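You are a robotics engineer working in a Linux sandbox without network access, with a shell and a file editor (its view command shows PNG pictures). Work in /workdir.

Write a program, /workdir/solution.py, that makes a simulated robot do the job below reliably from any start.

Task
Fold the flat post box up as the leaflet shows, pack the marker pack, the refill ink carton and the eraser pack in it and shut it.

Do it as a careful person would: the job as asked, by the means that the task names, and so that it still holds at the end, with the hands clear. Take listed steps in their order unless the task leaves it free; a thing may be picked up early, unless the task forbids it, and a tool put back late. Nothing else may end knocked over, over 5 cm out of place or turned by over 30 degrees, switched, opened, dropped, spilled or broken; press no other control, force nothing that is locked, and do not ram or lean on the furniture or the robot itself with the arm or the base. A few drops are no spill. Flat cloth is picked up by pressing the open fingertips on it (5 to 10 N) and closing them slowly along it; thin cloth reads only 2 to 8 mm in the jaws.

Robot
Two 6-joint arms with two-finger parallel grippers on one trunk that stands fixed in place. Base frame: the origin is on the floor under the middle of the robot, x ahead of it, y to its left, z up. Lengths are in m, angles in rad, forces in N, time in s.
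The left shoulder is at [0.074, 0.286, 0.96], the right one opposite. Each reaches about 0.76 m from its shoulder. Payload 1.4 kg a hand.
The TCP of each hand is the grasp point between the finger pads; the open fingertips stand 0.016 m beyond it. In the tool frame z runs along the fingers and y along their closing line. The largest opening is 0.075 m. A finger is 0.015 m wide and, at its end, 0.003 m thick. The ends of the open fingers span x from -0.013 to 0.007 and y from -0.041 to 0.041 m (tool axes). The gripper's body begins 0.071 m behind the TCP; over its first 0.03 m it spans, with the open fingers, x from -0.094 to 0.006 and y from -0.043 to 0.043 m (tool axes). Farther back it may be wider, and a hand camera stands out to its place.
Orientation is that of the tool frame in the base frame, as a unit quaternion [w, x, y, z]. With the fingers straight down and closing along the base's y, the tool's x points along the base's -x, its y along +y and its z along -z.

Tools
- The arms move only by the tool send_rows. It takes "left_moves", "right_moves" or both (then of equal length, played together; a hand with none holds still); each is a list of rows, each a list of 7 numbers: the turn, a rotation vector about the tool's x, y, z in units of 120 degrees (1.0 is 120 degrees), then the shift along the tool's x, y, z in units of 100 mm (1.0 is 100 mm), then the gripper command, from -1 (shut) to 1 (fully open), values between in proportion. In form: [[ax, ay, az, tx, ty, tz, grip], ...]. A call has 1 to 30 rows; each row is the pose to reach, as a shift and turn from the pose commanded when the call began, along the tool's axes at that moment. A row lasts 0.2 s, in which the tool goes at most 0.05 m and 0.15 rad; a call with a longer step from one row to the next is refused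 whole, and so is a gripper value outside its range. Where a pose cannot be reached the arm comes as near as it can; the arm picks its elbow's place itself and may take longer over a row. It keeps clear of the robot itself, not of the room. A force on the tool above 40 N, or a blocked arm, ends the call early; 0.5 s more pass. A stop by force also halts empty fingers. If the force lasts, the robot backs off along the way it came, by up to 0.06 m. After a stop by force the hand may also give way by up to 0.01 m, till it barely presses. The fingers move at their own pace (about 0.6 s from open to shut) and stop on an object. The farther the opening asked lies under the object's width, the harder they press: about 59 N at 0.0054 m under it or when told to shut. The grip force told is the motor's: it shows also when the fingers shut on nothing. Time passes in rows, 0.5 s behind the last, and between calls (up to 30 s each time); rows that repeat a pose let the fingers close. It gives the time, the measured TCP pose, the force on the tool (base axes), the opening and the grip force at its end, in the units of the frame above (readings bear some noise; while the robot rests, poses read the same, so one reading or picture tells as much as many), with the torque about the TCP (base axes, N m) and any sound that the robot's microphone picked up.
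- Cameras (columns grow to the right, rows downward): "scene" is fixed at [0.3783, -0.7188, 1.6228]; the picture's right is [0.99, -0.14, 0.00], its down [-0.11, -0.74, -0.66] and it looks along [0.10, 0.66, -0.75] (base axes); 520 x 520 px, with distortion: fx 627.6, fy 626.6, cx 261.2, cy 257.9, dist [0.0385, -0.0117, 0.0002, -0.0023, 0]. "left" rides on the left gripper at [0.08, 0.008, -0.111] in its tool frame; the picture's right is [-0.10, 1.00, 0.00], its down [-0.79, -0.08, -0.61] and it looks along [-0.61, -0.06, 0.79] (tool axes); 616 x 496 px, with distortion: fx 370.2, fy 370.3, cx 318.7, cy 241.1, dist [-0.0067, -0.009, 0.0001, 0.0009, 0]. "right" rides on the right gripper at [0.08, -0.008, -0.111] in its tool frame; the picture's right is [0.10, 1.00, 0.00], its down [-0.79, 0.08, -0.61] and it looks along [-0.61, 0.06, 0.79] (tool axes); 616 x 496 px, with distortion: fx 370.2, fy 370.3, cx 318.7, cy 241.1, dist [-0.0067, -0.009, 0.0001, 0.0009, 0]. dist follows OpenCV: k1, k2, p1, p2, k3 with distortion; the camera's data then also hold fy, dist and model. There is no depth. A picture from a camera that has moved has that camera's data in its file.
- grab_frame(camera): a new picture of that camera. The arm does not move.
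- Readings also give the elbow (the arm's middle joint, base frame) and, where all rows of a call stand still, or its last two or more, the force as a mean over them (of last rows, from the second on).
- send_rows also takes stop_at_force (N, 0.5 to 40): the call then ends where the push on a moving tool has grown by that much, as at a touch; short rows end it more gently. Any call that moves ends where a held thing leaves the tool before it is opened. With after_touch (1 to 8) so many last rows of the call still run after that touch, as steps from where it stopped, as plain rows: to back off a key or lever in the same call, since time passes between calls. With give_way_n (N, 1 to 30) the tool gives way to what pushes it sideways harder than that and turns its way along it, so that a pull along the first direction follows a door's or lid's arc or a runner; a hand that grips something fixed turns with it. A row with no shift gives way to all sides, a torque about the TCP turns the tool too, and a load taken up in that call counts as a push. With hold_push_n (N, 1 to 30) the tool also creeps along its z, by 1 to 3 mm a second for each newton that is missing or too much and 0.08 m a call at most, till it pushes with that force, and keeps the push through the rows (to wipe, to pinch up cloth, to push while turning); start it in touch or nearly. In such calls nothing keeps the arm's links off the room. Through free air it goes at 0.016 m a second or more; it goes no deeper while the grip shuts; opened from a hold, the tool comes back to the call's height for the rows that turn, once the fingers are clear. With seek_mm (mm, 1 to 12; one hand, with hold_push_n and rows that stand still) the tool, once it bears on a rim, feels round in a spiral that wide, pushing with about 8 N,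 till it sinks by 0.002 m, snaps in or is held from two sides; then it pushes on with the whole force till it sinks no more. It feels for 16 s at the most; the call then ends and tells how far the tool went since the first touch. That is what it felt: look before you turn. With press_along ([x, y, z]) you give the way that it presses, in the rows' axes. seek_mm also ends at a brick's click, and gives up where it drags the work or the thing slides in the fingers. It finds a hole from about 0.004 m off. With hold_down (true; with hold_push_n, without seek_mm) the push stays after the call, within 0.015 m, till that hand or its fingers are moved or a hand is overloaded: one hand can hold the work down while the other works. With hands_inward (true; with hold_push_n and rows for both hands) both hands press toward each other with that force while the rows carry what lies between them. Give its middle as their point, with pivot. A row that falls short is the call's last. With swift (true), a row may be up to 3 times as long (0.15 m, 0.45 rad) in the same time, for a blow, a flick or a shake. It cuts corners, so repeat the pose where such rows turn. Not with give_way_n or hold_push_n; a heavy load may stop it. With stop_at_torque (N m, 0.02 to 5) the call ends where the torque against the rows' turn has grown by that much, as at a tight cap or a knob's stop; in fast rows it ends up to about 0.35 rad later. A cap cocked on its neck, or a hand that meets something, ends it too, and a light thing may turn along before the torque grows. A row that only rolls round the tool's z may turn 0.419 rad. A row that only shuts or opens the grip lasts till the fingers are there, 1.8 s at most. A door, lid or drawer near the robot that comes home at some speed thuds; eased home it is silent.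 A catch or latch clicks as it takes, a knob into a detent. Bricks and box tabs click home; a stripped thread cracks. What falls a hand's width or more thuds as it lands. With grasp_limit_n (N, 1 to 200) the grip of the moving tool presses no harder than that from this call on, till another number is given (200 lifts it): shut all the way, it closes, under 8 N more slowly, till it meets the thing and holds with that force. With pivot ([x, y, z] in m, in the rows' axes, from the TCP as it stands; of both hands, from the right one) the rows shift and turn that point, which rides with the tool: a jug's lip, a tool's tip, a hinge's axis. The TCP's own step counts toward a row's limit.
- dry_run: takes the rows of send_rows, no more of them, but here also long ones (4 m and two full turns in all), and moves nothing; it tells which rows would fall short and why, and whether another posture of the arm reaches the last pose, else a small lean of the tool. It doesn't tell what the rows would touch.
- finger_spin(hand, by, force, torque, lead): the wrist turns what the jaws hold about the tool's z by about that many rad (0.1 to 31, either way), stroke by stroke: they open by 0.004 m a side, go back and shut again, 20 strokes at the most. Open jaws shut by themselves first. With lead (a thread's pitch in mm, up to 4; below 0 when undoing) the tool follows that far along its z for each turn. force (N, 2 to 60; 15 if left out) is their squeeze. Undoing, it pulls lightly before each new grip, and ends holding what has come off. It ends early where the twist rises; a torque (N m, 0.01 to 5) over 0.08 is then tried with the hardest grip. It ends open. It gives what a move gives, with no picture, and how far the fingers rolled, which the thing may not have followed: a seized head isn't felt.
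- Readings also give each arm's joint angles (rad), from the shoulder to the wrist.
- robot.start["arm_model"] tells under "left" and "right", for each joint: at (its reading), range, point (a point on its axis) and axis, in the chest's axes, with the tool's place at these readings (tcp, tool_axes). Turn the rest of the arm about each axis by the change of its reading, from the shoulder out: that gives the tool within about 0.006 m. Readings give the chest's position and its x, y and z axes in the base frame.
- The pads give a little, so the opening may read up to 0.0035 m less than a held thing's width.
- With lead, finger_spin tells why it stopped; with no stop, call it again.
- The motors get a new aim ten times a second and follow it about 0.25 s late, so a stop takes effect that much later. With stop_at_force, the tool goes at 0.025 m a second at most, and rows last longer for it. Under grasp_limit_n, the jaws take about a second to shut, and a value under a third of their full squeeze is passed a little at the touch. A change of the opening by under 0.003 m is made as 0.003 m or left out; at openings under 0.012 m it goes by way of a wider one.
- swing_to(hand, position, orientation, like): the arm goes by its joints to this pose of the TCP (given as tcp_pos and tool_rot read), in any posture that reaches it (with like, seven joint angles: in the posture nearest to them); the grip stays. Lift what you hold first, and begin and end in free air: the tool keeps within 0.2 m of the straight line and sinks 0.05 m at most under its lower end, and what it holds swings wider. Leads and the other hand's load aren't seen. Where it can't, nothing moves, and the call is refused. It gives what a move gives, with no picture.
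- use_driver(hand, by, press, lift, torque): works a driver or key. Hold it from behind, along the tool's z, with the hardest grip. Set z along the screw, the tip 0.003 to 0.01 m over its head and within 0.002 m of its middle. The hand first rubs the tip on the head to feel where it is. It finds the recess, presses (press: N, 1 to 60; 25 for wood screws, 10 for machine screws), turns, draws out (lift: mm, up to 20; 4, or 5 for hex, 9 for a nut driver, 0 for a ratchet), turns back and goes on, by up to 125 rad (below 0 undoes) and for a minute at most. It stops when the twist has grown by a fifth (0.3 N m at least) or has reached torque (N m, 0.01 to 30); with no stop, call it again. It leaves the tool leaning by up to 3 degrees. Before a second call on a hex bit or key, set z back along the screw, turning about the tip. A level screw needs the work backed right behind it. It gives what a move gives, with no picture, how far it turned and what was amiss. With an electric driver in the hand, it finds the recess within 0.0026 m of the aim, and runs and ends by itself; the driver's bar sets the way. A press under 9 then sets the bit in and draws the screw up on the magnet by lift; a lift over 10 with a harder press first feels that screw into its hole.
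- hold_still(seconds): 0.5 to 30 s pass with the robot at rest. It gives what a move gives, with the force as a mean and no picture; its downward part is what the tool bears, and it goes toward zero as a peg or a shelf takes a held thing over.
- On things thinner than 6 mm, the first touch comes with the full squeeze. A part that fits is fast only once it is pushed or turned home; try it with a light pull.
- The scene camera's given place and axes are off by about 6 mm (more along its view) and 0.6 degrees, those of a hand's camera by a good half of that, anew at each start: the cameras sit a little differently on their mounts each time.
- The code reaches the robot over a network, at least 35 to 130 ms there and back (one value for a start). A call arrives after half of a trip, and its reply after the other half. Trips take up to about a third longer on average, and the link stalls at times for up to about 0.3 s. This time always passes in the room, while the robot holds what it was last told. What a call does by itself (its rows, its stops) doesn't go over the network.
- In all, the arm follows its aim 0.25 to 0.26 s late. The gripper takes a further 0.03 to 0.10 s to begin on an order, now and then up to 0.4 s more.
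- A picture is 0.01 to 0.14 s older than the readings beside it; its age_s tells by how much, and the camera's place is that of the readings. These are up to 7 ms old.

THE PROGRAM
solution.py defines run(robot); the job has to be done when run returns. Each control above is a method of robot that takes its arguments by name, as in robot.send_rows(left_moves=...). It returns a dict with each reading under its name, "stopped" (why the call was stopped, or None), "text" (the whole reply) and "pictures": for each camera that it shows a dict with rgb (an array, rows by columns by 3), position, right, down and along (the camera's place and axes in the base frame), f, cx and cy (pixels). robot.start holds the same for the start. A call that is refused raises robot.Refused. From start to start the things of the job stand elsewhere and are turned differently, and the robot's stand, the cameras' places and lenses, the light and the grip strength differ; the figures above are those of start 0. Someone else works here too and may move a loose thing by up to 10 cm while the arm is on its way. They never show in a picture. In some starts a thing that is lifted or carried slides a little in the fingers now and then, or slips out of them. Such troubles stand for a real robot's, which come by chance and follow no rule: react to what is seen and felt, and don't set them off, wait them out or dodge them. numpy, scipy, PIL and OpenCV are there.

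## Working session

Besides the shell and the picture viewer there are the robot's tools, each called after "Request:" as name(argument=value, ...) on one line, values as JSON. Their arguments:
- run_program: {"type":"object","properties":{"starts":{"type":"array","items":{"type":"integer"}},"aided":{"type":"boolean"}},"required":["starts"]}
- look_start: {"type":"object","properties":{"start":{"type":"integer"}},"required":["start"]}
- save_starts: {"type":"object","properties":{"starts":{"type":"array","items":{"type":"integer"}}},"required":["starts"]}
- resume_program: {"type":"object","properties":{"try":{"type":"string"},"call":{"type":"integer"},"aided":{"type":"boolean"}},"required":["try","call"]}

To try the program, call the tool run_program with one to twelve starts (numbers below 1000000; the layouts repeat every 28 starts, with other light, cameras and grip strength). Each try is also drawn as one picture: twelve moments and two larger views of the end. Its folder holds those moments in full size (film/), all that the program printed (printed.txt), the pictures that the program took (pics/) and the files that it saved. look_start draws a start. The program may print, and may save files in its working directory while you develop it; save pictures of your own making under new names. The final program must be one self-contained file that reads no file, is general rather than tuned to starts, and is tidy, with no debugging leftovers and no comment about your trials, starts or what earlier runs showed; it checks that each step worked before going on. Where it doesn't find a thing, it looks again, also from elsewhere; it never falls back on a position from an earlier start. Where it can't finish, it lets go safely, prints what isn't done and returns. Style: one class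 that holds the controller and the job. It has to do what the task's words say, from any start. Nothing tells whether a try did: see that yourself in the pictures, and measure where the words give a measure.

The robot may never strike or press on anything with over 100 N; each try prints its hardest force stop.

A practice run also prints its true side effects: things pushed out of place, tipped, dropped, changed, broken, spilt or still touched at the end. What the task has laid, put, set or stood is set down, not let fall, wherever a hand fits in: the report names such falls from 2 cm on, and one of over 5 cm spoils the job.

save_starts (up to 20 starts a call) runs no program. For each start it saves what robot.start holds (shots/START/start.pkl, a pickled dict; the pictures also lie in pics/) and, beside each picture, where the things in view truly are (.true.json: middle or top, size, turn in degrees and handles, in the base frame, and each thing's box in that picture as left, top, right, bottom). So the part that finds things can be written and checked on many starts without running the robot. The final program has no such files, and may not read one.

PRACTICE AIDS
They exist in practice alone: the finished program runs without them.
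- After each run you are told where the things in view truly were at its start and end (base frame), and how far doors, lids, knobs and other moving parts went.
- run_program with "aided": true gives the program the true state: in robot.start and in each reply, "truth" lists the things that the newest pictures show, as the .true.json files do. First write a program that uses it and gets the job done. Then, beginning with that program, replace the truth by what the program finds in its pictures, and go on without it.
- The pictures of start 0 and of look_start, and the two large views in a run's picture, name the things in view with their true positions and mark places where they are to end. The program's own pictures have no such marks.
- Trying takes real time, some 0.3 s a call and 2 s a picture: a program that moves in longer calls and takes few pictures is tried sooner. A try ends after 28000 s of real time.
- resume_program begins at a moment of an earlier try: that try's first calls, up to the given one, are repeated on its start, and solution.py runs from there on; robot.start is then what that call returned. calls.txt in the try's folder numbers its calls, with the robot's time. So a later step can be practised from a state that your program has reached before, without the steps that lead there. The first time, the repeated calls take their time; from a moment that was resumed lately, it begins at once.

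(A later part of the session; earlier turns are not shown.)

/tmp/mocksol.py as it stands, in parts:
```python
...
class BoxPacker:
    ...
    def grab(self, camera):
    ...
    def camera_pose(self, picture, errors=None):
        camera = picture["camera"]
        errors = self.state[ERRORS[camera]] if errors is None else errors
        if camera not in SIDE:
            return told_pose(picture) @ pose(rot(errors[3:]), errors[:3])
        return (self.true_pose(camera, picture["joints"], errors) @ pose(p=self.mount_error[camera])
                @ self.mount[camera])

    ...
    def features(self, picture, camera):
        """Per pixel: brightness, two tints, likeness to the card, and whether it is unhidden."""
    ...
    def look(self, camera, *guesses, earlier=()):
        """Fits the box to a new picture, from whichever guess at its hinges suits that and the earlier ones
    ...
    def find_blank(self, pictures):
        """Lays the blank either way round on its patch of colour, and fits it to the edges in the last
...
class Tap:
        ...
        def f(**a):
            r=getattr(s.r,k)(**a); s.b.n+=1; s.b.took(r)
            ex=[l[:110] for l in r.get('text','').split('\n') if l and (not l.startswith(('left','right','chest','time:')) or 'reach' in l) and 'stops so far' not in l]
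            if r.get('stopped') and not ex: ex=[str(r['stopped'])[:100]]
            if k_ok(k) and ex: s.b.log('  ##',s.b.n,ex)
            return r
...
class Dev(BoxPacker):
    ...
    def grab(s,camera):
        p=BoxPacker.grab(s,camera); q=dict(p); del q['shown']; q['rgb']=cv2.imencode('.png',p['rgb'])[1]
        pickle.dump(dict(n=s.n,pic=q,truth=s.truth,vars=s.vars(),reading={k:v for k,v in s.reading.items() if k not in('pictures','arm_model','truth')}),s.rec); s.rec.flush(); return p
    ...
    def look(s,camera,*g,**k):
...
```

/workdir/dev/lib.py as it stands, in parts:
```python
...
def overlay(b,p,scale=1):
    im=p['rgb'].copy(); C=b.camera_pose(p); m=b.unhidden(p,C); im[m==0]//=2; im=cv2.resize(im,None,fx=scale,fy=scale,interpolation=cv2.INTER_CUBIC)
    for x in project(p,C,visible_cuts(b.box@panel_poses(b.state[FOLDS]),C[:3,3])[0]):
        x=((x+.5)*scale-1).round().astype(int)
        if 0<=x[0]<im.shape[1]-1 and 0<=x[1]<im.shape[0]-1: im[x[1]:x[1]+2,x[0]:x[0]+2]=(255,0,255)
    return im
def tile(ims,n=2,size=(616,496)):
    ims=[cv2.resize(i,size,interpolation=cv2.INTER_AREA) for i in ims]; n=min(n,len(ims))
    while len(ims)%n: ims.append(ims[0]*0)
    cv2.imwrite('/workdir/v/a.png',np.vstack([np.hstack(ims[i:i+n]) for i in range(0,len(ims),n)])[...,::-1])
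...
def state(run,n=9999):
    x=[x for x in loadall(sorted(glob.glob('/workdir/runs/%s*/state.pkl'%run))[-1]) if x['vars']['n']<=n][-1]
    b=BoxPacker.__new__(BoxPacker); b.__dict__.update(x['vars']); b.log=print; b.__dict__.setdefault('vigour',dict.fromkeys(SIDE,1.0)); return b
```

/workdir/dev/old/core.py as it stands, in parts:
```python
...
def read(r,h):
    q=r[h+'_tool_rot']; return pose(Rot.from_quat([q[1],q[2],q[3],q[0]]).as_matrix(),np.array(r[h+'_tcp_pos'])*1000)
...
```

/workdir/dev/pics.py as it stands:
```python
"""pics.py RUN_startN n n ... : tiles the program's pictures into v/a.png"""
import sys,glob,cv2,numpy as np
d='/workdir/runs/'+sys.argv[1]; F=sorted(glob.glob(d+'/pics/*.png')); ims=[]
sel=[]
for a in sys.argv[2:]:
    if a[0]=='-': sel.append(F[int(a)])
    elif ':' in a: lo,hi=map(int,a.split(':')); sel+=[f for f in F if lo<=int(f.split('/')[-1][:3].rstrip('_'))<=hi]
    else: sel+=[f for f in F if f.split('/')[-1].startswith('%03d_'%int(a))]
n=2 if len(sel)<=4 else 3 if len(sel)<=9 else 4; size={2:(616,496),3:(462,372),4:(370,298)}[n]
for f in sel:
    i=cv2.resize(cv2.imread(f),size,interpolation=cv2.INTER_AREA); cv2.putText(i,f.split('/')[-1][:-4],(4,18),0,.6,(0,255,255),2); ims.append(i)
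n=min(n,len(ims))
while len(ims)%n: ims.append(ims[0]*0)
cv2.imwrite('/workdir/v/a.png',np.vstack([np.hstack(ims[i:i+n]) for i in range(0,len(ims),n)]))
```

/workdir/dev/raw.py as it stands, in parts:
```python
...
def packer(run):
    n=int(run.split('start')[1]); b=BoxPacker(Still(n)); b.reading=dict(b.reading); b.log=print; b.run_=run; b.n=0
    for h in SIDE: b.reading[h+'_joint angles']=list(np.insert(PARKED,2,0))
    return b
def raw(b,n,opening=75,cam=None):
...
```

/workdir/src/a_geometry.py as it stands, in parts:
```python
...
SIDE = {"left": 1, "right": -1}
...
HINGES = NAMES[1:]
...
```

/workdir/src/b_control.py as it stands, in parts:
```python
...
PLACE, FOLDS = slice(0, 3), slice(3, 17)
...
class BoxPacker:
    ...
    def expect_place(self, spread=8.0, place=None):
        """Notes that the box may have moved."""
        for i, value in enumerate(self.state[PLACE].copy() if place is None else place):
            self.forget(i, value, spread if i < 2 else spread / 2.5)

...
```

```bash
cd /workdir; cat src/c_zplan.py src/d_fold.py
```

```text
    # ------------------------------------------------------------ choosing how and where

    def ease(self, hand, poses, forces, opening):
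        """Room to the joints' limits and to things for tool poses, and the balls of the arm as it
        is and as it is commanded."""
        errors = self.state[ERRORS[hand]]
        poses, offsets = pose(p=(*-errors[6:8], 0)) @ poses, np.radians(errors[:6])
        margin, balls = arm_balls(hand, poses, opening, offsets)
        led_margin, led_balls = margin, balls
        if np.any(forces):
            led_margin, led_balls = arm_balls(hand, led(hand, poses, forces, offsets), opening)
        room = np.minimum(300 * np.minimum(margin, led_margin) - 10, 0.45 * np.minimum(off_body(balls), off_body(led_balls)))
        balls = balls + (*errors[6:8], 0, 0)
        tips = balls[..., [0, len(FINGER_BALLS)], :]
        ground = np.where(tips[..., 2] < TABLE + 20, self.room(tips)[0], np.inf).min(-1)
        room = np.min([room, ground, self.clearance(balls), thrust(hand, poses[..., 3], forces)], 0)
        return room, np.array([balls, led_balls])

    def leeway(self, way, boxes):
        """How much room an arm has for its strokes, for each pose of the box."""
        room = 720 - np.linalg.norm(from_base(way.hand, boxes @ way.keys[0][0, :, 3]), axis=1)
        if way.holds:
            points = np.einsum("nij,kj->nki", boxes, [(*point, 1) for point in {hold.point for hold in way.holds}])
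            room = np.minimum(room, np.minimum(firmness(OTHER[way.hand], points), self.room(points)[0] - 10).max(1))
        for T, force, opening in zip(*way.keys):
            open_ = room > 0
            room[open_] = np.minimum(room[open_], self.ease(way.hand, boxes[open_] @ T, boxes[open_, :3, :3] @ force, opening)[0])
        return room

    def rate(self, way, box):
        """The room that a way has, the balls of the arm along it, and its hardest level push."""
        keys, forces, opening = way.keys
        forces = forces @ box[:3, :3].T
        ease, balls = self.ease(way.hand, box @ keys, forces, opening)
        return ease.min(), balls, forces[np.hypot(*forces.T[:2]).argmax()] * [1, 1, 0]

    def sequel(self, way, box):
        """The best of a way's sequels, and the room that it has."""
        T, effort = sum(way.strokes.values(), [])[-1]
        first = self.ease(way.hand, box @ T, box[:3, :3] @ effort[1:4], effort[0])[1]
        rooms = []
        for sequel in way.sequels:
            ease, balls, _ = self.rate(sequel, box)
            rooms.append(min(ease, 40, *gap(balls, first[:, None]).min(1) - ARMS_APART))
        best = np.argmax([room - sequel.cost * (room > 20) for room, sequel in zip(rooms, way.sequels)])
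        return way.sequels[best], rooms[best]

    def best_way(self, ways, place, spare=8):
        """The cheapest of the ways that can be done at that place, and a hold for the other hand.
        A hand that holds the blank already keeps its hold."""
        box, rated = on_table(*place), []
        for way in ways:
            if not self.hold or (way.hand != self.helper and self.hold.point in [hold.point for hold in way.holds]):
                ease, balls, push = self.rate(way, box)
                if ease > spare:
                    rated.append((way.cost - min(ease, 50) / 50, len(rated), way, balls.reshape(2, -1, 4), COUNTER * push))
        standing = self.box_balls(box)
        standing = standing[standing[:, 2] > TABLE + 10]
        for _, _, way, balls, push in sorted(rated):
            if not way.holds:
                return way, None
            holds = [self.hold] if self.hold else way.holds
            poses = box @ np.array([[pose(hold.R, hold.point + z * UP - TIP * hold.R[:, 2]) for z in (0, 70)] for hold in holds])
            ease, helper = self.ease(OTHER[way.hand], poses, np.array([(-UP * hold.force - push, 0 * UP) for hold in holds]), 0)
            leeway = np.min([ease.min(1), self.room(poses[:, 0, :3, 3])[0] - 10, firmness(OTHER[way.hand], poses[:, 0, :3, 3]),
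                             gap(helper[0, :, 0], standing) + [0.3 * spare + 2 * hold.point[2] for hold in holds],
                             [hold.room for hold in holds]], 0)
            fit = leeway > spare
            apart = (gap(helper[:, fit, 0], balls[:, None]).T - ARMS_APART).min(1)
            leeway[fit] = np.minimum(leeway[fit], np.where(apart > 5, apart, -9))
            i = np.argmax(np.minimum(leeway, 45) - 40 * poses[:, 0, 2, 2] * (leeway > spare))
            if leeway[i] > spare and (not way.sequels or self.sequel(way, box)[1] > spare):
                return way, holds[i]
        return None, None

    def footing(self, boxes):
        """How far the box stays from the things on the table, and its base from the table's edge."""
        points = self.box_balls(np.eye(4))
        edge, low, _ = self.room(np.einsum("nij,kj->nki", boxes, points))
        return np.minimum(low.min(1), edge[:, (np.abs(points[:, :2]) < [64, 94]).all(1)].min(1) + 10)

    def handles(self):
        """The ways to take hold of the box to slide it; only a grip on a wall can turn it too."""
        sides = [s for which, s in SIDE.items() if self.angle(which + " side") > 70 and self.chain("lid").sum() < 75]
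        grips = grip_holds([(0, 91.5 * s, 25) for s in sides], 0)
        grips += grip_holds([(-58, 0, 28)], 0, 90) * (self.clicks >= 2)
        holds = {"wall": grips, "base": press_holds([(30, 0)], 8)[::7] * (len(sides) < 2 and self.clicks < 2)}
        return [way_of(name, hand, holding(hold), 3 * hold.R[2, 2] + 2 * (name == "base"))
                for hand, name in product(SIDE, holds) for hold in holds[name]]

    def relocate(self, ways, later, away=False):
        """Moves the box to a place where one of the ways can be done, and the later ones too if
        possible, or else to a place from which it gets there with another grip. Returns the room to ask for there."""
        steps = np.indices(2 * MOST_STEPS + 1).reshape(3, -1).T - MOST_STEPS
        here, places = self.state[PLACE], self.state[PLACE] + steps * STEP
        boxes, handles = on_table(*places.T), self.handles()
        footing, grips = self.footing(boxes), np.zeros((len(steps), len(handles)), "i1")
        worst = footing[len(steps) // 2] - 4
        for i, handle in enumerate(handles):
            free = (footing > min(worst, 4)) & ((handle.name == "wall") | (steps[:, 2] == 0))
            grips[free, i] = np.clip(self.leeway(handle, boxes[free]), 0, np.clip(footing[free] + 12, 12, 50))

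        def room_from(start):
            """The room that each handle has on the straight way to each place."""
            cells = np.rint(np.linspace(start + 0 * steps, steps, 12)).astype(int) + MOST_STEPS
            return grips[np.ravel_multi_index(cells.T, 2 * MOST_STEPS + 1)].min(1)

        def passable(stop, goal, least):
            """Whether the box keeps clear of things on its way by that stop; it may begin nearer to them."""
            path = np.vstack([np.linspace(here, places[stop], 24), np.linspace(places[stop], places[goal], 24)])
            needed = np.minimum(worst + np.abs((path - here) / STEP).max(1) * 2, least)
            return (self.footing(on_table(*path.T)) > needed).all()

        steps, places, boxes, footing = [values[(footing > 4) & grips.any(1)] for values in (steps, places, boxes, footing)]
        room = room_from(0)
        direct = room.max(1)
        leeways = [np.array([self.leeway(way, boxes) for way in options]) for options in [ways, *later]]
        for spare, least in ((16, 12), (8, 9), (3, 6), (0, 3)):
            cost = np.linalg.norm(steps, axis=1) / 16 - np.interp(footing, (8, 16, 40), (-1.5, 0.4, 1)) + (direct < 12)
            cost += 3 * away * (np.abs(steps).max(1) < 3) + np.where(footing > least, 0, np.inf)
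            for i, (options, leeway) in enumerate(zip([ways, *later], leeways)):
                costs = np.array([[way.cost] for way in options]) + 2 - np.minimum(leeway, 50) / 25
                cost += np.where(leeway > spare, costs, 2.5 if i else np.inf).min(0) * 0.7 ** i
            for _ in range(min(150, np.isfinite(cost).sum())):
                best = cost.argmin()
                via = np.minimum(direct, room_from(steps[best]).max(1))
                via *= (np.abs(steps - steps[best]) <= MOST_STEPS).all(1)
                length = np.linalg.norm([steps, steps - steps[best]], axis=-1).sum(0)
                stops = [stop for stop in (best, *np.argsort(length - np.minimum(via, 32) + 99 * (via < 12))[:12])
                         if via[stop] >= 12 and passable(stop, best, least)]
                if stops and self.best_way(ways, places[best], spare)[0]:
                    rooms = room[stops[0]]
                    handle = handles[np.argmax(np.where(rooms >= 12, rooms / 25 - [h.cost for h in handles], -9))]
                    self.log("carry to", places[stops[0]].round(), handle.hand, spare, _, places[best].round() if stops[0] != best else "")
                    if steps[stops[0]].any():
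                        self.carry(handle, np.linspace(here, places[stops[0]], 12))
                    return min(spare / 2, spare - 3)
                cost += 0.5 * (np.abs(steps - steps[best]).max(1) < 3)
                cost[best] = np.inf
        raise RuntimeError("found no place where the arms reach the " + ways[0].name)

    def carry(self, way, places):
        """Slides the box through these places."""
        hand, strokes = way.hand, way.strokes
        self.park(OTHER[hand])
        if not self.approach(hand, strokes):
            return self.refind()
        T, effort = strokes["hold"][-1]
        T = pose(p=3 * UP * (effort[3] == 0)) @ T
        slide = [(inv(self.box) @ on_table(*place) @ T, effort) for place in places[1:]]
        self.move({hand: [*strokes["hold"], (T, effort), *slide]}, 18)
        self.insist(hand, 2, 30, LEVEL)
        self.expect_place(6 - effort[3], places[-1])
        self.move({hand: strokes["release"]}, 18)
        if not self.look(hand):
            self.refind()

    def approach(self, hand, strokes, height=HOVER, blind=False, guesses=()):
        """Hovers over the start of the strokes and looks. Returns whether the hand got there and
        the box is where it was."""
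        hover, place = shifted(next(iter(strokes.values()))[0], UP * height), self.state[PLACE].copy()
        seen = self.travel(hand, hover) and (self.look(hand, *guesses) or blind)
        if not seen or np.abs(self.state[PLACE] - place).max() > 30:
            return False
        arrived = self.move({hand: [hover]}, step=6)
        self.settle(hand)
        return arrived

    def prepare(self, ways, later=()):
        """Moves the box if it must, sets the helping hand on it and hovers with the working one."""
        sure, spare = False, 8
        for _ in range(12):
            way, hold = self.best_way(ways, self.state[PLACE], spare)
            if self.hold and not way:
                self.hands_off()
                continue
            if not way:
                spare = self.relocate(ways, later)
                continue
            self.log("way", way.name, way.hand, next(iter(way.strokes.values()))[0][0][:3, 2], *([np.array(hold.point[:2]), hold.R[:, 2]] if hold and not self.hold else []))
            if not self.hold:
                self.park(way.hand if hold else OTHER[way.hand])
            if hold and not self.hold and self.approach(OTHER[way.hand], holding(hold), 65, sure):
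                self.helper, self.hold = OTHER[way.hand], hold
                if not self.move({self.helper: holding(hold)["hold"]}, PACE["hold"]):
                    self.let_go()
                    spare += 12
                    continue
                self.expect_place()
            if hold is self.hold and self.approach(way.hand, way.strokes, blind=sure):
                return way
            self.refind()
            sure, spare = True, spare + 8 * sure
        raise RuntimeError("could not bring the box within reach")

    # ------------------------------------------------------------ working on the box

    def fingertips(self, hand):
        return apply(self.tool(hand), TIP * UP)

    def work(self, hand, path, step=12.0):
        """Moves one hand while the other, if it holds the blank, leans against its push."""
        paths = {hand: path}
        if self.hold:
            T = inv(self.box) @ self.true_pose(self.helper, self.joints[self.helper])
            paths[self.helper] = [(T, aim(T[:3, :3], UP, self.hold.shut, -UP * self.hold.force - push[1:4] * [COUNTER, COUNTER, 0])[1])
                                  for _, push in path]
        return self.move(paths, step)

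    def bend(self, hand, path, most=75.0, axes=1, step=8, last=2):
        """Follows a path against a stiff crease. Returns whether there was no stop."""
        return all(self.work(hand, [point], step) and self.insist(hand, last if point is path[-1] else 2 * point[1][1:].any(), most, axes)
                   for point in path)

    def bearing_down(self, hand, waypoint, gain):
        """An arm that pushes away from its shoulder tends to rise, and one that pushes toward it to dig in."""
        T, effort = waypoint
        out = unit((T[:3, 3] - apply(inv(self.box), (60, 300 * SIDE[hand], 0)))[:2])
        push = gain * effort[1:3]
        return T, np.r_[effort[0], push, effort[3] - 0.48 * push @ out, gain * effort[4:]]

    def perform(self, hand, strokes):
        """Runs the strokes from the hover and leaves the hand in free air. Returns whether all went well."""
        through, gain = self.move({hand: [shifted(next(iter(strokes.values()))[0], 6 * UP)]}), 1.0
        for key, path in strokes.items():
            if key in ("push", "rock", "prise"):
                path = [self.bearing_down(hand, waypoint, gain) for waypoint in path]
            through = through and (self.bend(hand, path, last=4) if key == "bend" else self.work(hand, path, PACE.get(key, 12)))
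            # The jaws' motor bears half of a push on one finger, and tells it without the friction of the arm.
            felt = 2 * self.reading[hand + "_grip_force"]
            checks = {"grip": self.opening(hand) > 0.8, "push": felt > 1.2, "rock": felt > 1.2, "press": felt < 20,
                      "prise": "bend" not in strokes or self.fingertips(hand)[2] < 70}
            through = through and checks.get(key, True)
            self.tell(key, hand, cam=hand)
            if not through:
                self.retreat(hand)
                break
            if key == "push":
                gain = np.clip(PRISE / felt, 0.78, 1.15)
        self.settle(hand)
        return through

    def retreat(self, hand, rise=60):
        """Stops pushing, lets go and rises from wherever the hand is."""
        here = self.tool(hand), self.effort[hand]
        self.work(hand, [shifted(here, UP * height, max(self.opening(hand), 30)) for height in (1, 2, 4, rise)])

    def let_go(self):
        """Takes the helping hand off the blank."""
        if self.hold:
            path = holding(self.hold)["release"]
            self.move({self.helper: path}, 14, self.true_pose(self.helper, self.joints[self.helper]) @ inv(path[0][0]))
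            self.vigour[self.helper], self.helper, self.hold = 1.0, None, None
            self.expect_place()

    def hands_off(self):
        """The hands leave in the reverse order of their coming, so that neither is in the other's way."""
        if self.hold:
            self.park(OTHER[self.helper])
            self.let_go()

    def repeat(self, names, ways_for, act, done):
        """Works on these things till each is done. Each further try prefers another way and is judged
        more leniently, and after three tries the box is moved."""
        tried, last = {name: [] for name in names}, None
        while pending := [name for name, ways in tried.items()
                       if not done(name, 2 * max(len(ways) - 1, 0)) or name in self.limp and len(ways) < 3]:
            if max(len(tried[name]) for name in pending) >= 9:
                raise RuntimeError("failed with the " + " and the ".join(pending))
            options = [[way._replace(cost=way.cost + tried[name].count(i) / 2) for i, way in enumerate(ways_for(name))]
                       for name in pending]
            if last in pending and len(tried[last]) % 3 == 0:
                self.hands_off()
                self.relocate(options[pending.index(last)], (), away=True)
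            way = self.prepare(sum(options, []), options if len(pending) > 1 else ())
            last = way.name
            tried[last] += [i for ways in options for i, option in enumerate(ways) if option is way]
            self.log(self.n, "==", way.name)
            act(way)
        self.guesses = ()

    def beyond(self, least, hinge=None):
        return lambda name, slack: self.angle(hinge or name) > least - slack

    def chain(self, name):
        """The angles of the hinges that carry a panel."""
        return self.state[FOLDS][CARRIED[NAMES.index(name)]]

    def fold(self, way, hinges, *outcomes):
        """Does a step and looks which outcome it had, if any; the first one is the wanted one."""
        through = self.perform(way.hand, way.strokes)
        self.inspect(way.hand, hinges[-1], *(dict(zip(hinges, angles)) for angles in (*outcomes, ())[::1 if through else -1]))
        if through:
            self.limp.discard(way.name)
        else:
            self.hands_off()

    # ------------------------------------------------------------ folding

    def flat_ways(self, name):
        """Ways to raise a side, the front or the back. An edge that lies on the table is prised up first."""
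        ways, last = [], LAST.get(name, name)
        for along in {"front": (-20, 20), "back": (-40, 0, 40)}.get(name, (-30, 0, 30)):
            hinge, axis, out, length = hinge_line(name, along)
            flat = apply(self.panel(last), hinge + out * length)[2] < (11 if name in LAST else 18)
            depths = {"front": (50, 70, 90), "back": (45, 65)}.get(name, (125, 150))
            holds = press_holds([hinge + axis * a - out * depth for a in (-20, 0, 20) for depth in depths], 22)
            holds += press_holds([hinge + axis * a - out * depths[0] for a in (-45, 45)], 22, 7)
            holds = holds * (not self.packed) + SIDE_GRIPS * (name in LAST) + FRONT_GRIPS * bool(self.packed)
            for heading, pitch in product(bearing(axis) + [0, 180], (8, 24, 40)):
                R, strokes = stance(heading, pitch), prising(name, along, stance(heading)) if flat else {}
                if name not in LAST:
                    strokes.update(list(bending(name, along, R, 50 if flat else self.angle(name)).items())[int(flat):])
                elif not flat:
                    strokes = (lifting if name == "back" else erecting)(along, R, *self.chain(last))
                elif pitch != 24:
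                    continue
                ways += [way_of(name, hand, strokes, abs(pitch - 20) / 100 + abs(along) / 200, holds) for hand in SIDE]
        return ways

    def fold_side(self, way):
        ears = [name for name in HINGES if PANELS[name][0] == way.name]
        self.fold(way, [*ears, way.name], (-33, -33, 88), (0, 0, 40))

    def fold_end(self, way):
        hinges = [hinge for hinge in HINGES if carries(hinge, LAST[way.name])]
        if "prise" in way.strokes:
            way.strokes["release"] = [shifted(way.strokes["prise"][-1], height * UP) for height in (0, 50)]
            self.fold(way, hinges, (10, 10, 5), (35, 25, 5))
        else:
            self.fold(way, hinges, (45, 15, 8) if way.name == "front" else (*np.maximum(self.chain("lid") / 2, 9), 50), self.chain(hinges[-1]) + 10)

    def ear_ways(self, name):
        which, end, _ = name.split()
        holds = press_holds(list(product((85, 150, 205) if end == "front" else (-85, -145), (-60, 0, 60))), 10)
        return [way_of(name, hand, swinging(which, end, stance(heading, pitch)), pitch / 50, FRONT_GRIPS if self.clicks >= 2 else holds)
                for hand in SIDE for heading in (0, 180) for pitch in (0, 15)]

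    def fold_ear(self, way):
        self.fold(way, [PANELS[way.name][0], way.name], (90, 87), (90, 35), (90, -30))

    def roll_ways(self, name):
        now, ways = (self.angle("front"), self.angle("top") + self.angle("inner")), []
        for hand, side in product(SIDE, (-1, 1)):
            presses = [way_of("top", OTHER[hand], pressing(-60 * side, rot(V, -inward) @ rot(U, lean * side) @ stance(heading)),
                              abs(inward - 8) / 3 + lean / 8)
                       for heading, inward, lean in product(range(0, 360, 45), (0, 12, 25), (0, 20, 40)) if not (lean and heading % 90)]
            ways += [way_of(name, hand, rolling(22 * side, stance(heading, pitch), tilt, *now), pitch / 200 + (22 - tilt) / 25,
                            ROLL_GRIPS, presses) for heading, pitch, tilt in product((90, -90), (0, 20, 40), (22, 0))]
        return ways

    def roll(self, way):
        """One hand doubles the front wall over the ears and keeps it so; the other presses its tabs home."""
        hand, squeeze = way.hand, way.strokes["squeeze"]
        self.clicks = 0
        over = self.bend(hand, way.strokes["bend"], 45)
        self.extra[hand] *= 0
        self.tell("over", hand, cam=hand)
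        over = over and self.bend(hand, way.strokes["roll"], 25, VERTICAL) and self.fingertips(hand)[2] < 48
        self.extra[hand] *= 0
        self.tell("roll", hand, cam=hand)
        for lower in (0, 5, 8):
            if over and self.opening(hand) > 12 and self.fingertips(hand)[0] > -70:
                self.work(hand, [(pose(p=-lower * UP) @ T, effort) for T, effort in squeeze], 8)
                self.tell("squeeze", hand, cam=hand)
        if (np.abs(self.fingertips(hand)[::2] - (-58, 16)) < (18, 15)).all() and 5.5 < self.opening(hand) < 14:
            self.let_go()
            for shift in (-3, -8, 2, -12, 6):
                if self.clicks < 2 and 5 < self.opening(hand) < 14:
                    self.press_tabs(way, shift)
        self.retreat(hand, 75)
        self.settle(hand)
        if self.clicks >= 2:
            self.expect_folds(0.4, top=(83, 1), inner=(97, 1), **dict.fromkeys(LOCKED, 90))
            self.expect_place()
            self.look(hand)
        else:
            outcomes = (52, 40, 55), (52, 10, 15), (89, 80, 98)
            self.refind(*(dict(zip(("front", "top", "inner"), angles)) for angles in outcomes))

    def press_tabs(self, way, shift):
        """The inner half of the wall can sink into its slots whenever the jaws that hold it ease off."""
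        hand, presser = way.hand, OTHER[way.hand]
        # The jaws have the wall in their middle, and so tell where it is.
        self.expect_place(4, self.state[PLACE] + self.box[:3, 0] * (self.fingertips(hand)[0] + 58))
        self.expect_folds(4, top=72, inner=108, **dict.fromkeys(LOCKED, 89))
        strokes = self.sequel(way, self.box)[0].strokes
        if not self.approach(presser, strokes, 35, blind=True):
            return
        frame = self.box @ pose(p=shift * U)
        self.move({presser: strokes["land"]}, 6, frame)
        self.tell("land", presser, cam=hand)
        for waypoint in strokes["press"]:
            if self.clicks < 2 and self.fingertips(presser)[2] > 36 and self.move({presser: [waypoint]}, 6, frame):
                self.set_jaws(hand, 13)
                self.tell("seat", presser, hand, cam=hand)
                if self.clicks < 2:
                    self.set_jaws(hand, 0)
        self.move({presser: [shifted((self.tool(presser), self.effort[presser]), height * UP) for height in (3, 55)]})
        self.settle(presser)

    def fold_walls(self):
        self.repeat([which + " side" for which in SIDE], self.flat_ways, self.fold_side, self.beyond(80))
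        self.repeat([name for name in NAMES if "ear" in name], self.ear_ways, self.fold_ear, self.beyond(76))
        self.repeat(["front"], self.flat_ways, self.fold_end, self.beyond(35))
        self.repeat(["inner"], self.roll_ways, self.roll, lambda *_: self.clicks >= 2)

    def wing_ways(self, name):
        holds = BASE_PRESSES * (not self.packed) + FRONT_GRIPS
        return [way_of(name, hand, pulling(name, 5, stance(flip, pitch), *self.chain(name)), pitch / 100, holds)
                for hand, flip, pitch in product(SIDE, (0, 180), (5, 22, 38))]

    def fold_wing(self, way):
        self.fold(way, ["back", "lid", way.name], (8, 12, (94, 2)), (8, 12, (50, 9)))

    def fold_lid(self, slack=0):
        """A lid that has been pressed down once is laid back, so that it resists the tucking again."""
        self.repeat(["back"], self.flat_ways, self.fold_end,
                    lambda _, more: self.angle("flap") > 42 - slack - more and self.angle("lid") < 46 + more)
        self.repeat(WINGS, self.wing_ways, self.fold_wing, self.beyond(84 - slack))

    def check_ears(self):
        """A back ear that has been nudged outward would jam the back wall."""
        ears = [which + " back ear" for which in SIDE]
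        self.refind(*({ear: (angle, 8) for ear, angle in zip(ears, angles)} for angles in product((88, 60), repeat=2)))
        with suppress(RuntimeError):
            self.repeat(ears, self.ear_ways, self.fold_ear, self.beyond(82))
```

```bash
cd /workdir; ls runs/110_start69 runs/110_start69/pics | head -120; cat runs/110_start69/printed.txt; wc -l runs/110_start69/calls.txt; cat dev/raw.py; cat /tmp/r66.py
```

```text
runs/110_start69:
calls.txt
film
film.png
pics
printed.txt
solution.py

runs/110_start69/pics:
000_left.json
000_left.png
000_right.json
000_right.png
000_scene.json
000_scene.png
004_scene.json
004_scene.png
007_scene.json
007_scene.png
011_scene.json
011_scene.png
012_left.json
012_left.png
013_right.json
013_right.png
017_right.json
017_right.png
023_left.json
023_left.png
055_left.json
055_left.png
056_scene.json
056_scene.png
062_scene.json
062_scene.png
065_left.json
065_left.png
068_left.json
068_left.png
073_left.json
073_left.png
076_left.json
076_left.png
081_right.json
081_right.png
112_right.json
112_right.png
113_scene.json
113_scene.png
118_scene.json
118_scene.png
120_left.json
120_left.png
123_left.json
123_left.png
125_scene.json
125_scene.png
127_left.json
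127_left.png
129_left.json
129_left.png
136_right.json
136_right.png
144_right.json
144_right.png
145_scene.json
145_scene.png
150_scene.json
150_scene.png
152_left.json
152_left.png
155_left.json
155_left.png
160_left.json
160_left.png
163_left.json
163_left.png
170_left.json
170_left.png
174_right.json
174_right.png
176_scene.json
176_scene.png
178_left.json
178_left.png
182_right.json
182_right.png
184_right.json
184_right.png
189_left.json
189_left.png
194_left.json
194_left.png
195_scene.json
195_scene.png
199_scene.json
199_scene.png
201_left.json
201_left.png
205_right.json
205_right.png
207_right.json
207_right.png
209_scene.json
209_scene.png
211_left.json
211_left.png
215_right.json
215_right.png
217_right.json
217_right.png
221_left.json
221_left.png
226_left.json
226_left.png
227_scene.json
227_scene.png
231_scene.json
231_scene.png
233_left.json
Stopped: lost sight of the box. Not done: folding the walls, folding the lid's flap and wings, checking the back ears, packing the goods, shutting the box.
367 runs/110_start69/calls.txt
"""offline access to the pictures of a clean run"""
exec(open('/workdir/dev/lib.py').read())
def packer(run):
    n=int(run.split('start')[1]); b=BoxPacker(Still(n)); b.reading=dict(b.reading); b.log=print; b.run_=run; b.n=0
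    for h in SIDE: b.reading[h+'_joint angles']=list(np.insert(PARKED,2,0))
    return b
def raw(b,n,opening=75,cam=None):
    f=[f for f in sorted(glob.glob('/workdir/runs/%s/pics/%03d_*.png'%(b.run_,n))) if not cam or cam in f][0]; c=f[:-4].split('_')[-1]
    p=dict(json.load(open(f[:-4]+'.json')),rgb=cv2.imread(f)[...,::-1].copy())
    if c in SIDE:
        for h in SIDE: b.reading[h+'_joint angles']=list(np.insert(PARKED,2,0))
        b.reading[c+'_gripper_width']=opening/1000; b.reading[c+'_joint angles']=list(np.insert(solve(c,told_pose(p)@inv(b.mount[c]))[0],2,0))
    class R:
        def grab_frame(s,camera): return {'pictures':{camera:p}}
    b.robot=R(); return c
exec(open('/workdir/dev/raw.py').read())
b=packer('110_start66')
b.tray=np.r_[450,-195,83.]
b.expect_folds(1,top=83,inner=97,**dict.fromkeys(LOCKED,90)); b.expect_folds(3,**{'left back ear':90,'right back ear':90,'left wing':92,'right wing':92,'flap':57}); b.expect_folds(8,back=10,lid=12)
ims=[]
b.expect_place(25,(440,80,100))
for n,o in((468,75),(474,36),(478,36),(481,0),(491,34),(500,75),(502,36),(506,36),(509,8)):
    c=raw(b,n,o)
    if n in(478,506): b.expect_place(40)
    m=b.look(c); p=b.picture; print(n,round(m,2),b.state[PLACE],np.sqrt(np.diag(b.doubt))[:3])
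    im=overlay(b,p)
    for k in GOODS:
        if b.spot(k,p):
            P=apply(inv(b.box),(*b.goods[k][:2],TABLE)); print('   ',k,P[:2],wrap(2*(b.goods[k][2]-b.state[2]-90))/2,b.inside(k))
            for x in project(p,b.camera_pose(p),apply(b.lying(b.goods[k]),CORNERS*GOODS[k])): cv2.circle(im,tuple(np.clip(x,-99,999).astype(int).tolist()),3,(255,255,0),-1)
    ims.append(im)
tile(ims,3,(462,372))
```

```bash
cd /workdir; ls runs/110_start69/pics/*.png | xargs -n1 basename | tr '\n' ' '; python dev/pics.py 110_start69 11:125
```

```text
000_left.png 000_right.png 000_scene.png 004_scene.png 007_scene.png 011_scene.png 012_left.png 013_right.png 017_right.png 023_left.png 055_left.png 056_scene.png 062_scene.png 065_left.png 068_left.png 073_left.png 076_left.png 081_right.png 112_right.png 113_scene.png 118_scene.png 120_left.png 123_left.png 125_scene.png 127_left.png 129_left.png 136_right.png 144_right.png 145_scene.png 150_scene.png 152_left.png 155_left.png 160_left.png 163_left.png 170_left.png 174_right.png 176_scene.png 178_left.png 182_right.png 184_right.png 189_left.png 194_left.png 195_scene.png 199_scene.png 201_left.png 205_right.png 207_right.png 209_scene.png 211_left.png 215_right.png 217_right.png 221_left.png 226_left.png 227_scene.png 231_scene.png 233_left.png 236_right.png 241_left.png 244_scene.png 246_left.png 249_right.png 254_left.png 258_right.png 263_right.png 264_scene.png 268_scene.png 270_left.png 273_right.png 275_right.png 279_scene.png 281_left.png 284_right.png 286_right.png 291_left.png 296_left.png 297_scene.png 301_right.png 303_scene.png 305_left.png 308_right.png 310_right.png 315_left.png 320_left.png 321_scene.png 325_scene.png 327_left.png 330_right.png 334_left.png 336_scene.png 338_left.png 341_right.png 345_left.png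 349_scene.png 351_left.png 354_right.png 357_left.png 362_right.png 367_right.png 368_scene.png 372_scene.png 374_left.png 377_right.png 379_right.png 382_scene.png 384_left.png 387_right.png 389_right.png 393_left.png 398_left.png 399_scene.png 404_scene.png 406_right.png 409_left.png 
```

View /workdir/v/a.png

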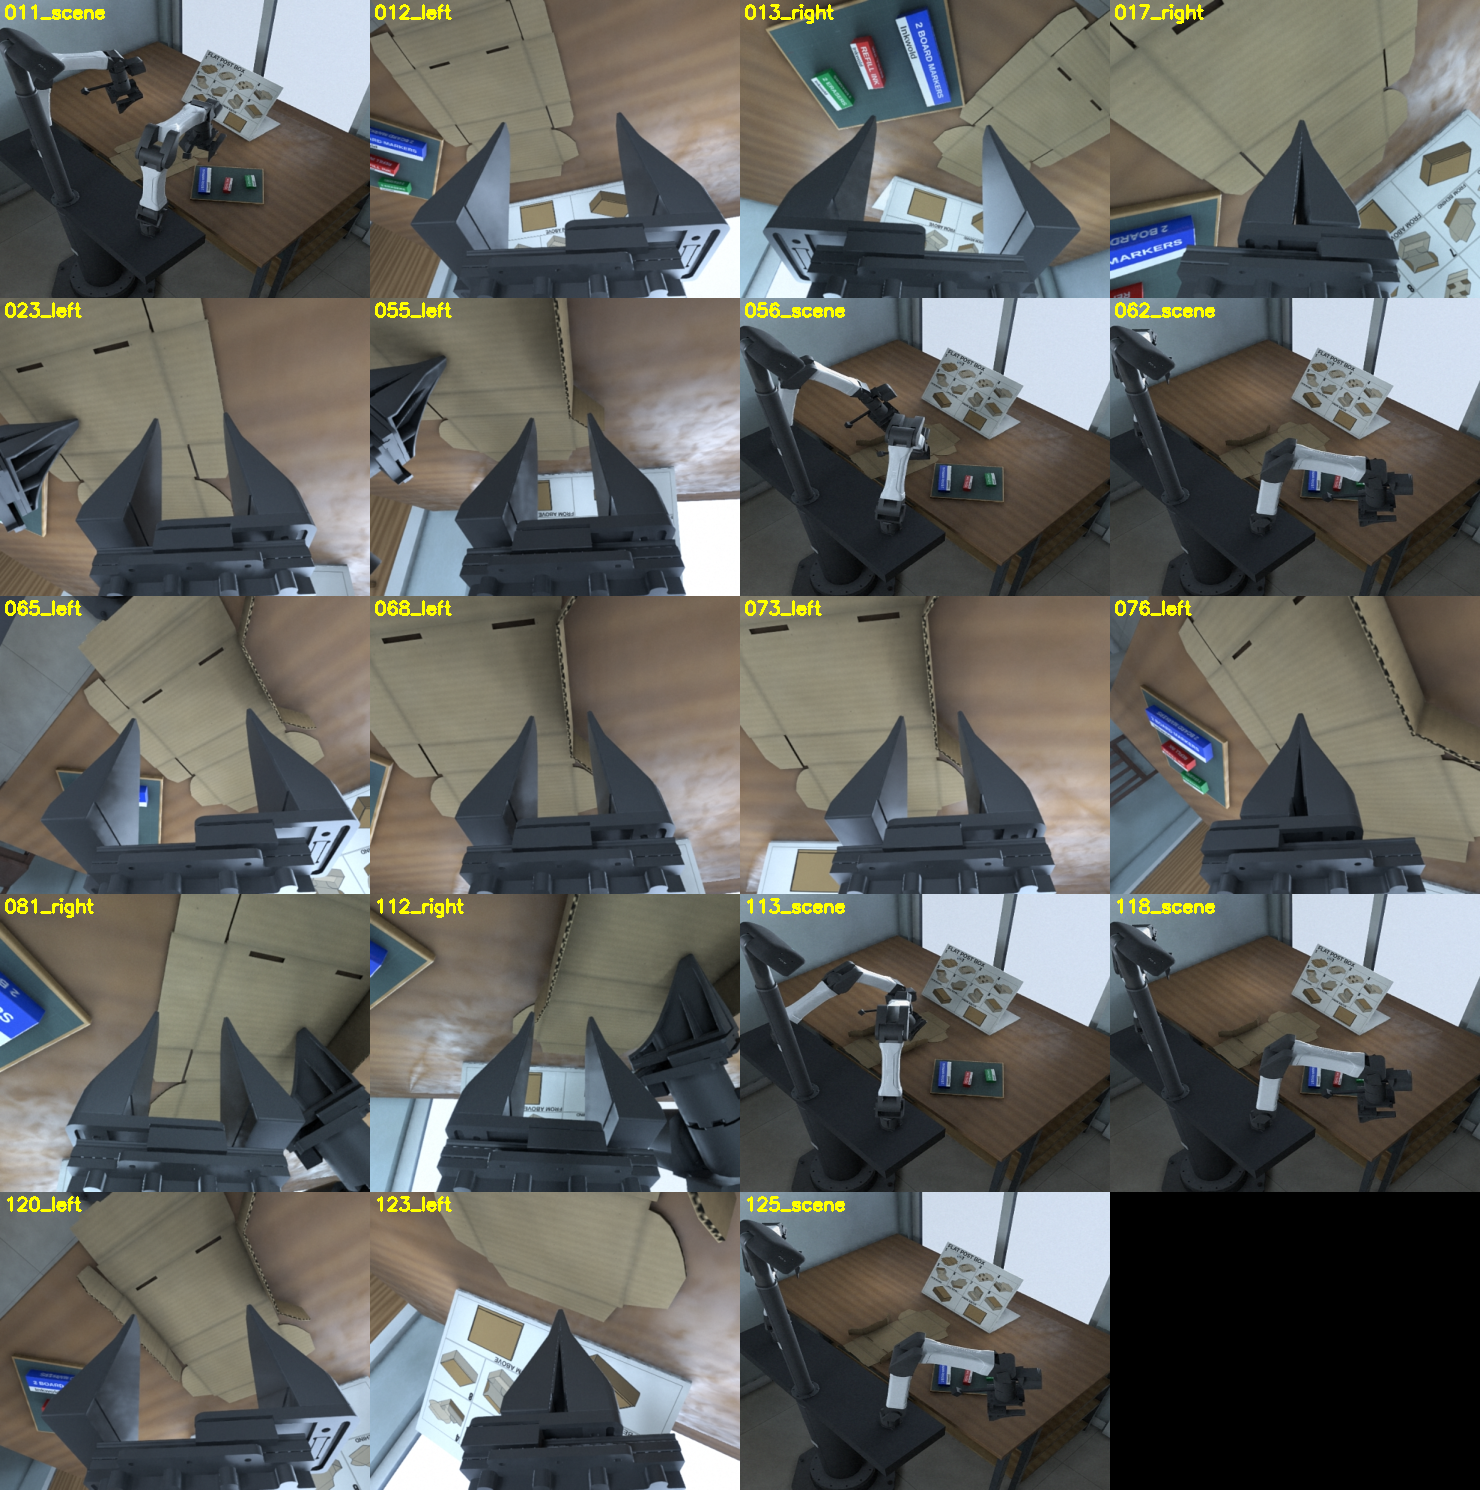

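```bash
cd /workdir; head -30 runs/110_start69/calls.txt | cut -c1-250; cat dev/lib.py; cat src/a_hunt.py; grep -n "def edge_strength" -A12 src/a_geometry.py
```

```text
1 4.6 s send_rows
2 7.6 s send_rows
3 7.6 s grab_frame
4 10.0 s send_rows
5 12.4 s send_rows
6 12.4 s grab_frame
7 15.0 s send_rows
8 17.6 s send_rows
9 17.7 s grab_frame
10 17.8 s grab_frame
11 17.8 s grab_frame
12 24.6 s send_rows
13 28.6 s send_rows
14 28.7 s grab_frame
15 31.8 s send_rows
16 35.8 s send_rows
17 39.4 s send_rows
18 39.4 s grab_frame
19 40.7 s send_rows
20 42.3 s send_rows
21 44.5 s send_rows
22 47.9 s send_rows
23 52.3 s send_rows
24 54.1 s send_rows
25 54.8 s send_rows
26 55.6 s send_rows
27 57.1 s send_rows
28 57.9 s send_rows
29 58.6 s send_rows
30 59.6 s send_rows
"""offline helpers: loads src/*.py and dbg.py"""
import glob,pickle,sys,os,json,time
for _f in sorted(glob.glob('/workdir/src/*.py')): pass
exec(''.join(open(f).read() for f in sorted(glob.glob('/workdir/src/*.py'))))
exec(open('/workdir/dev/dbg.py').read())
class Still:
    def __init__(s,n): s.start=pickle.load(open(f'/workdir/shots/{n%28}/start.pkl','rb'))
def overlay(b,p,scale=1):
    im=p['rgb'].copy(); C=b.camera_pose(p); m=b.unhidden(p,C); im[m==0]//=2; im=cv2.resize(im,None,fx=scale,fy=scale,interpolation=cv2.INTER_CUBIC)
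    for x in project(p,C,visible_cuts(b.box@panel_poses(b.state[FOLDS]),C[:3,3])[0]):
        x=((x+.5)*scale-1).round().astype(int)
        if 0<=x[0]<im.shape[1]-1 and 0<=x[1]<im.shape[0]-1: im[x[1]:x[1]+2,x[0]:x[0]+2]=(255,0,255)
    return im
def tile(ims,n=2,size=(616,496)):
    ims=[cv2.resize(i,size,interpolation=cv2.INTER_AREA) for i in ims]; n=min(n,len(ims))
    while len(ims)%n: ims.append(ims[0]*0)
    cv2.imwrite('/workdir/v/a.png',np.vstack([np.hstack(ims[i:i+n]) for i in range(0,len(ims),n)])[...,::-1])
if os.path.exists('/workdir/v/a.png'): os.remove('/workdir/v/a.png')
def state(run,n=9999):
    x=[x for x in loadall(sorted(glob.glob('/workdir/runs/%s*/state.pkl'%run))[-1]) if x['vars']['n']<=n][-1]
    b=BoxPacker.__new__(BoxPacker); b.__dict__.update(x['vars']); b.log=print; b.__dict__.setdefault('vigour',dict.fromkeys(SIDE,1.0)); return b


# ---------------------------------------------------------------- the table seen from above

MAP_CORNER, MAP_SIZE, CELL = np.array([0, -680]), (240, 370), 4.0
MAP = np.dstack([*(np.indices(MAP_SIZE).T * CELL + MAP_CORNER).T, np.full(MAP_SIZE, TABLE)])
TRAY, FELT = (260, 200, 9), (244, 184)
GOODS = {"marker pack": (142, 42, 18), "refill ink carton": (72, 26, 22), "eraser pack": (66, 34, 17)}
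CORNERS = np.array(list(product((-0.5, 0.5), (-0.5, 0.5), (0, 1))))
FACES = [(0, 1, 3, 2), (4, 6, 7, 5), (0, 4, 5, 1), (2, 3, 7, 6), (0, 2, 6, 4), (1, 5, 7, 3)]
HUES = dict(zip(GOODS, ((228, 16), (356, 14), (138, 28))))


def rectangle(length, width, *_):
    return np.array([(1, 1), (-1, 1), (-1, -1), (1, -1)]) * (length, width) / 2


def stamp(outlines, place, corner=MAP_CORNER, size=MAP_SIZE):
    """The cells that these outlines cover at that place."""
    cells = np.zeros(size, "u1")
    for outline in outlines:
        points = apply(on_table(*place), np.pad(outline, ((0, 0), (0, 1))))[:, :2]
        cv2.fillPoly(cells, [np.rint((points - corner)[:, ::-1] / CELL * 16).astype("i4")], 1, shift=4)
    return cells


def best_place(evidence, outlines, headings):
    """Where a flat shape stands out most from what is round it."""
    found = []
    for heading in headings:
        shape = stamp(outlines, (0, 0, heading), -80 * CELL, (161, 161))
        ring = cv2.dilate(shape, np.ones((9, 9), "u1")) - shape
        score = cv2.filter2D(evidence.astype("f4"), -1, shape / shape.sum() - ring / ring.sum(), borderType=cv2.BORDER_CONSTANT)
        found.append((score.max(), *MAP[np.unravel_index(score.argmax(), MAP_SIZE)][:2], heading))
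    return np.array(max(found)[1:])


def distance_from(cells):
    return distance_transform_edt(~cells) * CELL if cells.any() else np.full(MAP_SIZE, 500.0)


def wooden(rgb, card):
    """The pixels that are about as warm in colour as the card."""
    warmth, card_warmth = ((c[..., 0] - c[..., 2]) / (c[..., 0] + c[..., 2] + 10) for c in (rgb, card))
    return (warmth > card_warmth - 0.1) & (rgb[..., 0] > 0.3 * card[0])


def painted(rgb, name):
    """The pixels that have the colour of one of the goods."""
    hue, purity, value = cv2.split(cv2.cvtColor(rgb.astype("f4"), cv2.COLOR_RGB2HSV))
    middle, reach = HUES[name]
    return (np.abs(wrap(hue - middle)) < reach) & (purity * value > 12 + np.minimum(0.35 * value, 30))


def likeness(picture, name):
    """How much each pixel speaks for one of the goods: 1 for its colour, less for the white of its label."""
    rgb = cv2.GaussianBlur(picture["rgb"].astype("f4"), (0, 0), 0.7)
    paint = (painted(rgb, name) * picture["shown"]).astype("f4")
    around = rgb[cv2.dilate(paint, np.ones((41, 41))) > cv2.dilate(paint, np.ones((9, 9)))]
    pale = rgb[..., 2] > np.maximum(min(1.35 * np.median(np.r_[around[:, 2], 255]), 235), 0.87 * rgb[..., 1])
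    pale &= ~np.any([painted(rgb, other) for other in GOODS], 0)
    return picture["shown"] * cv2.morphologyEx(np.select([paint > 0, pale], [1, 0.4], -0.5), cv2.MORPH_CLOSE, np.ones((3, 3)))


def coverage(evidence, corners):
    """The sum of the evidence within the silhouettes of cuboids, and their areas (Green's theorem)."""
    starts = corners[:, FACES]
    sides = np.roll(starts, -1, 2) - starts
    pixels = starts[..., None, :] + sides[..., None, :] * (np.arange(0.5, 20) / 20)[:, None]
    inside = np.minimum(pixels - (0.5, 0), (evidence.shape[1] - 1, np.inf)).reshape(len(corners), -1, 2)
    sums = sample(np.cumsum(evidence, 1, "f4"), inside).reshape(pixels.shape[:-1])
    total, area = ((values.mean(-1) * sides[..., 1]).sum(-1) for values in (sums, pixels[..., 0]))
    return (total * (area > 0)).sum(1), np.maximum(area, 0).sum(1)


348:def edge_strength(inside, outside):
349-    """How much two sets of features (see BoxPacker.features) look like the rim of a card face."""
350-    step = np.linalg.norm(inside[..., :3] - outside[..., :3], axis=-1)
351-    weight = np.minimum(inside[..., 4], outside[..., 4])
352-    return step * weight * (1 - 0.5 * outside[..., 3] * (outside[..., 0] > inside[..., 0]))
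353-
354-
```

```bash
cd /workdir; cat > /tmp/r69.py <<'E'
exec(open('/workdir/dev/raw.py').read())
b=packer('110_start69')
# own start pictures for the mount
for h in SIDE:
    p=json.load(open('/workdir/runs/110_start69/pics/000_%s.json'%h))
pics=[]
for n in (4,7,11,12,13):
    c=raw(b,n); pics.append(b.grab(c))
print(b.find_blank(pics),b.state[PLACE],b.mount_error)
ims=[];fs=[]
def go(n,o,*g,place=None):
    c=raw(b,n,o); b.expect_place(8,place) if place is not None else b.expect_place()
    m=b.look(c,*g); p=b.picture; print(n,round(m,2),b.state[PLACE].round(1),b.state[FOLDS].round(0))
    ims.append(overlay(b,p)); f=b.features(p,b.camera_pose(p)); ims.append(np.dstack([(f[...,3]*255).astype('u1')]*3) if f is not None else ims[-1]*0)
go(12,75);go(13,75);go(17,0);go(23,44)
print(HINGES)
H=['right front ear','right back ear','right side']
go(55,34,dict(zip(H,(-33,-33,88))),dict(zip(H,(0,0,40))),{})
go(65,75,dict(zip(H,(-33,-33,88))),dict(zip(H,(0,0,40))),{})
tile(ims,4,(370,298))
E
python /tmp/r69.py
```

```text
True [388.3  49.3 170. ] {'left': array([ 3.7,  0.6, -2.5]), 'right': array([ 3.4,  0.8, -1.4])}
12 0.65 [387.5  49.5 170.2] [-0.  0.  0.  0.  0.  0. -0.  0. -0.  0.  0. -0.  0.  0.]
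13 0.66 [387.7  49.5 170.1] [ 0.  0.  0. -0.  0.  0. -0.  0. -0.  0.  0. -0.  0.  0.]
17 0.55 [389.   50.8 170.9] [-0.  0.  0.  0.  0.  0. -0.  0. -0.  0.  0. -0.  0.  0.]
23 0.56 [385.8  47.5 170.9] [-0.  0.  0.  0.  0.  0. -0.  0. -0.  0.  0. -0.  0.  0.]
['front', 'top', 'inner', 'back', 'lid', 'flap', 'left side', 'left front ear', 'left back ear', 'left wing', 'right side', 'right front ear', 'right back ear', 'right wing']
55 0.0 [385.8  47.5 170.9] [ -0.   0.   0.   0.   0.   0.  -0.   0.  -0.   0.  88. -33. -33.   0.]
65 0.54 [385.7  50.3 171. ] [ -0.   0.   0.   0.   0.   0.  -0.   0.   0.   0.  88. -20. -44.   0.]
```

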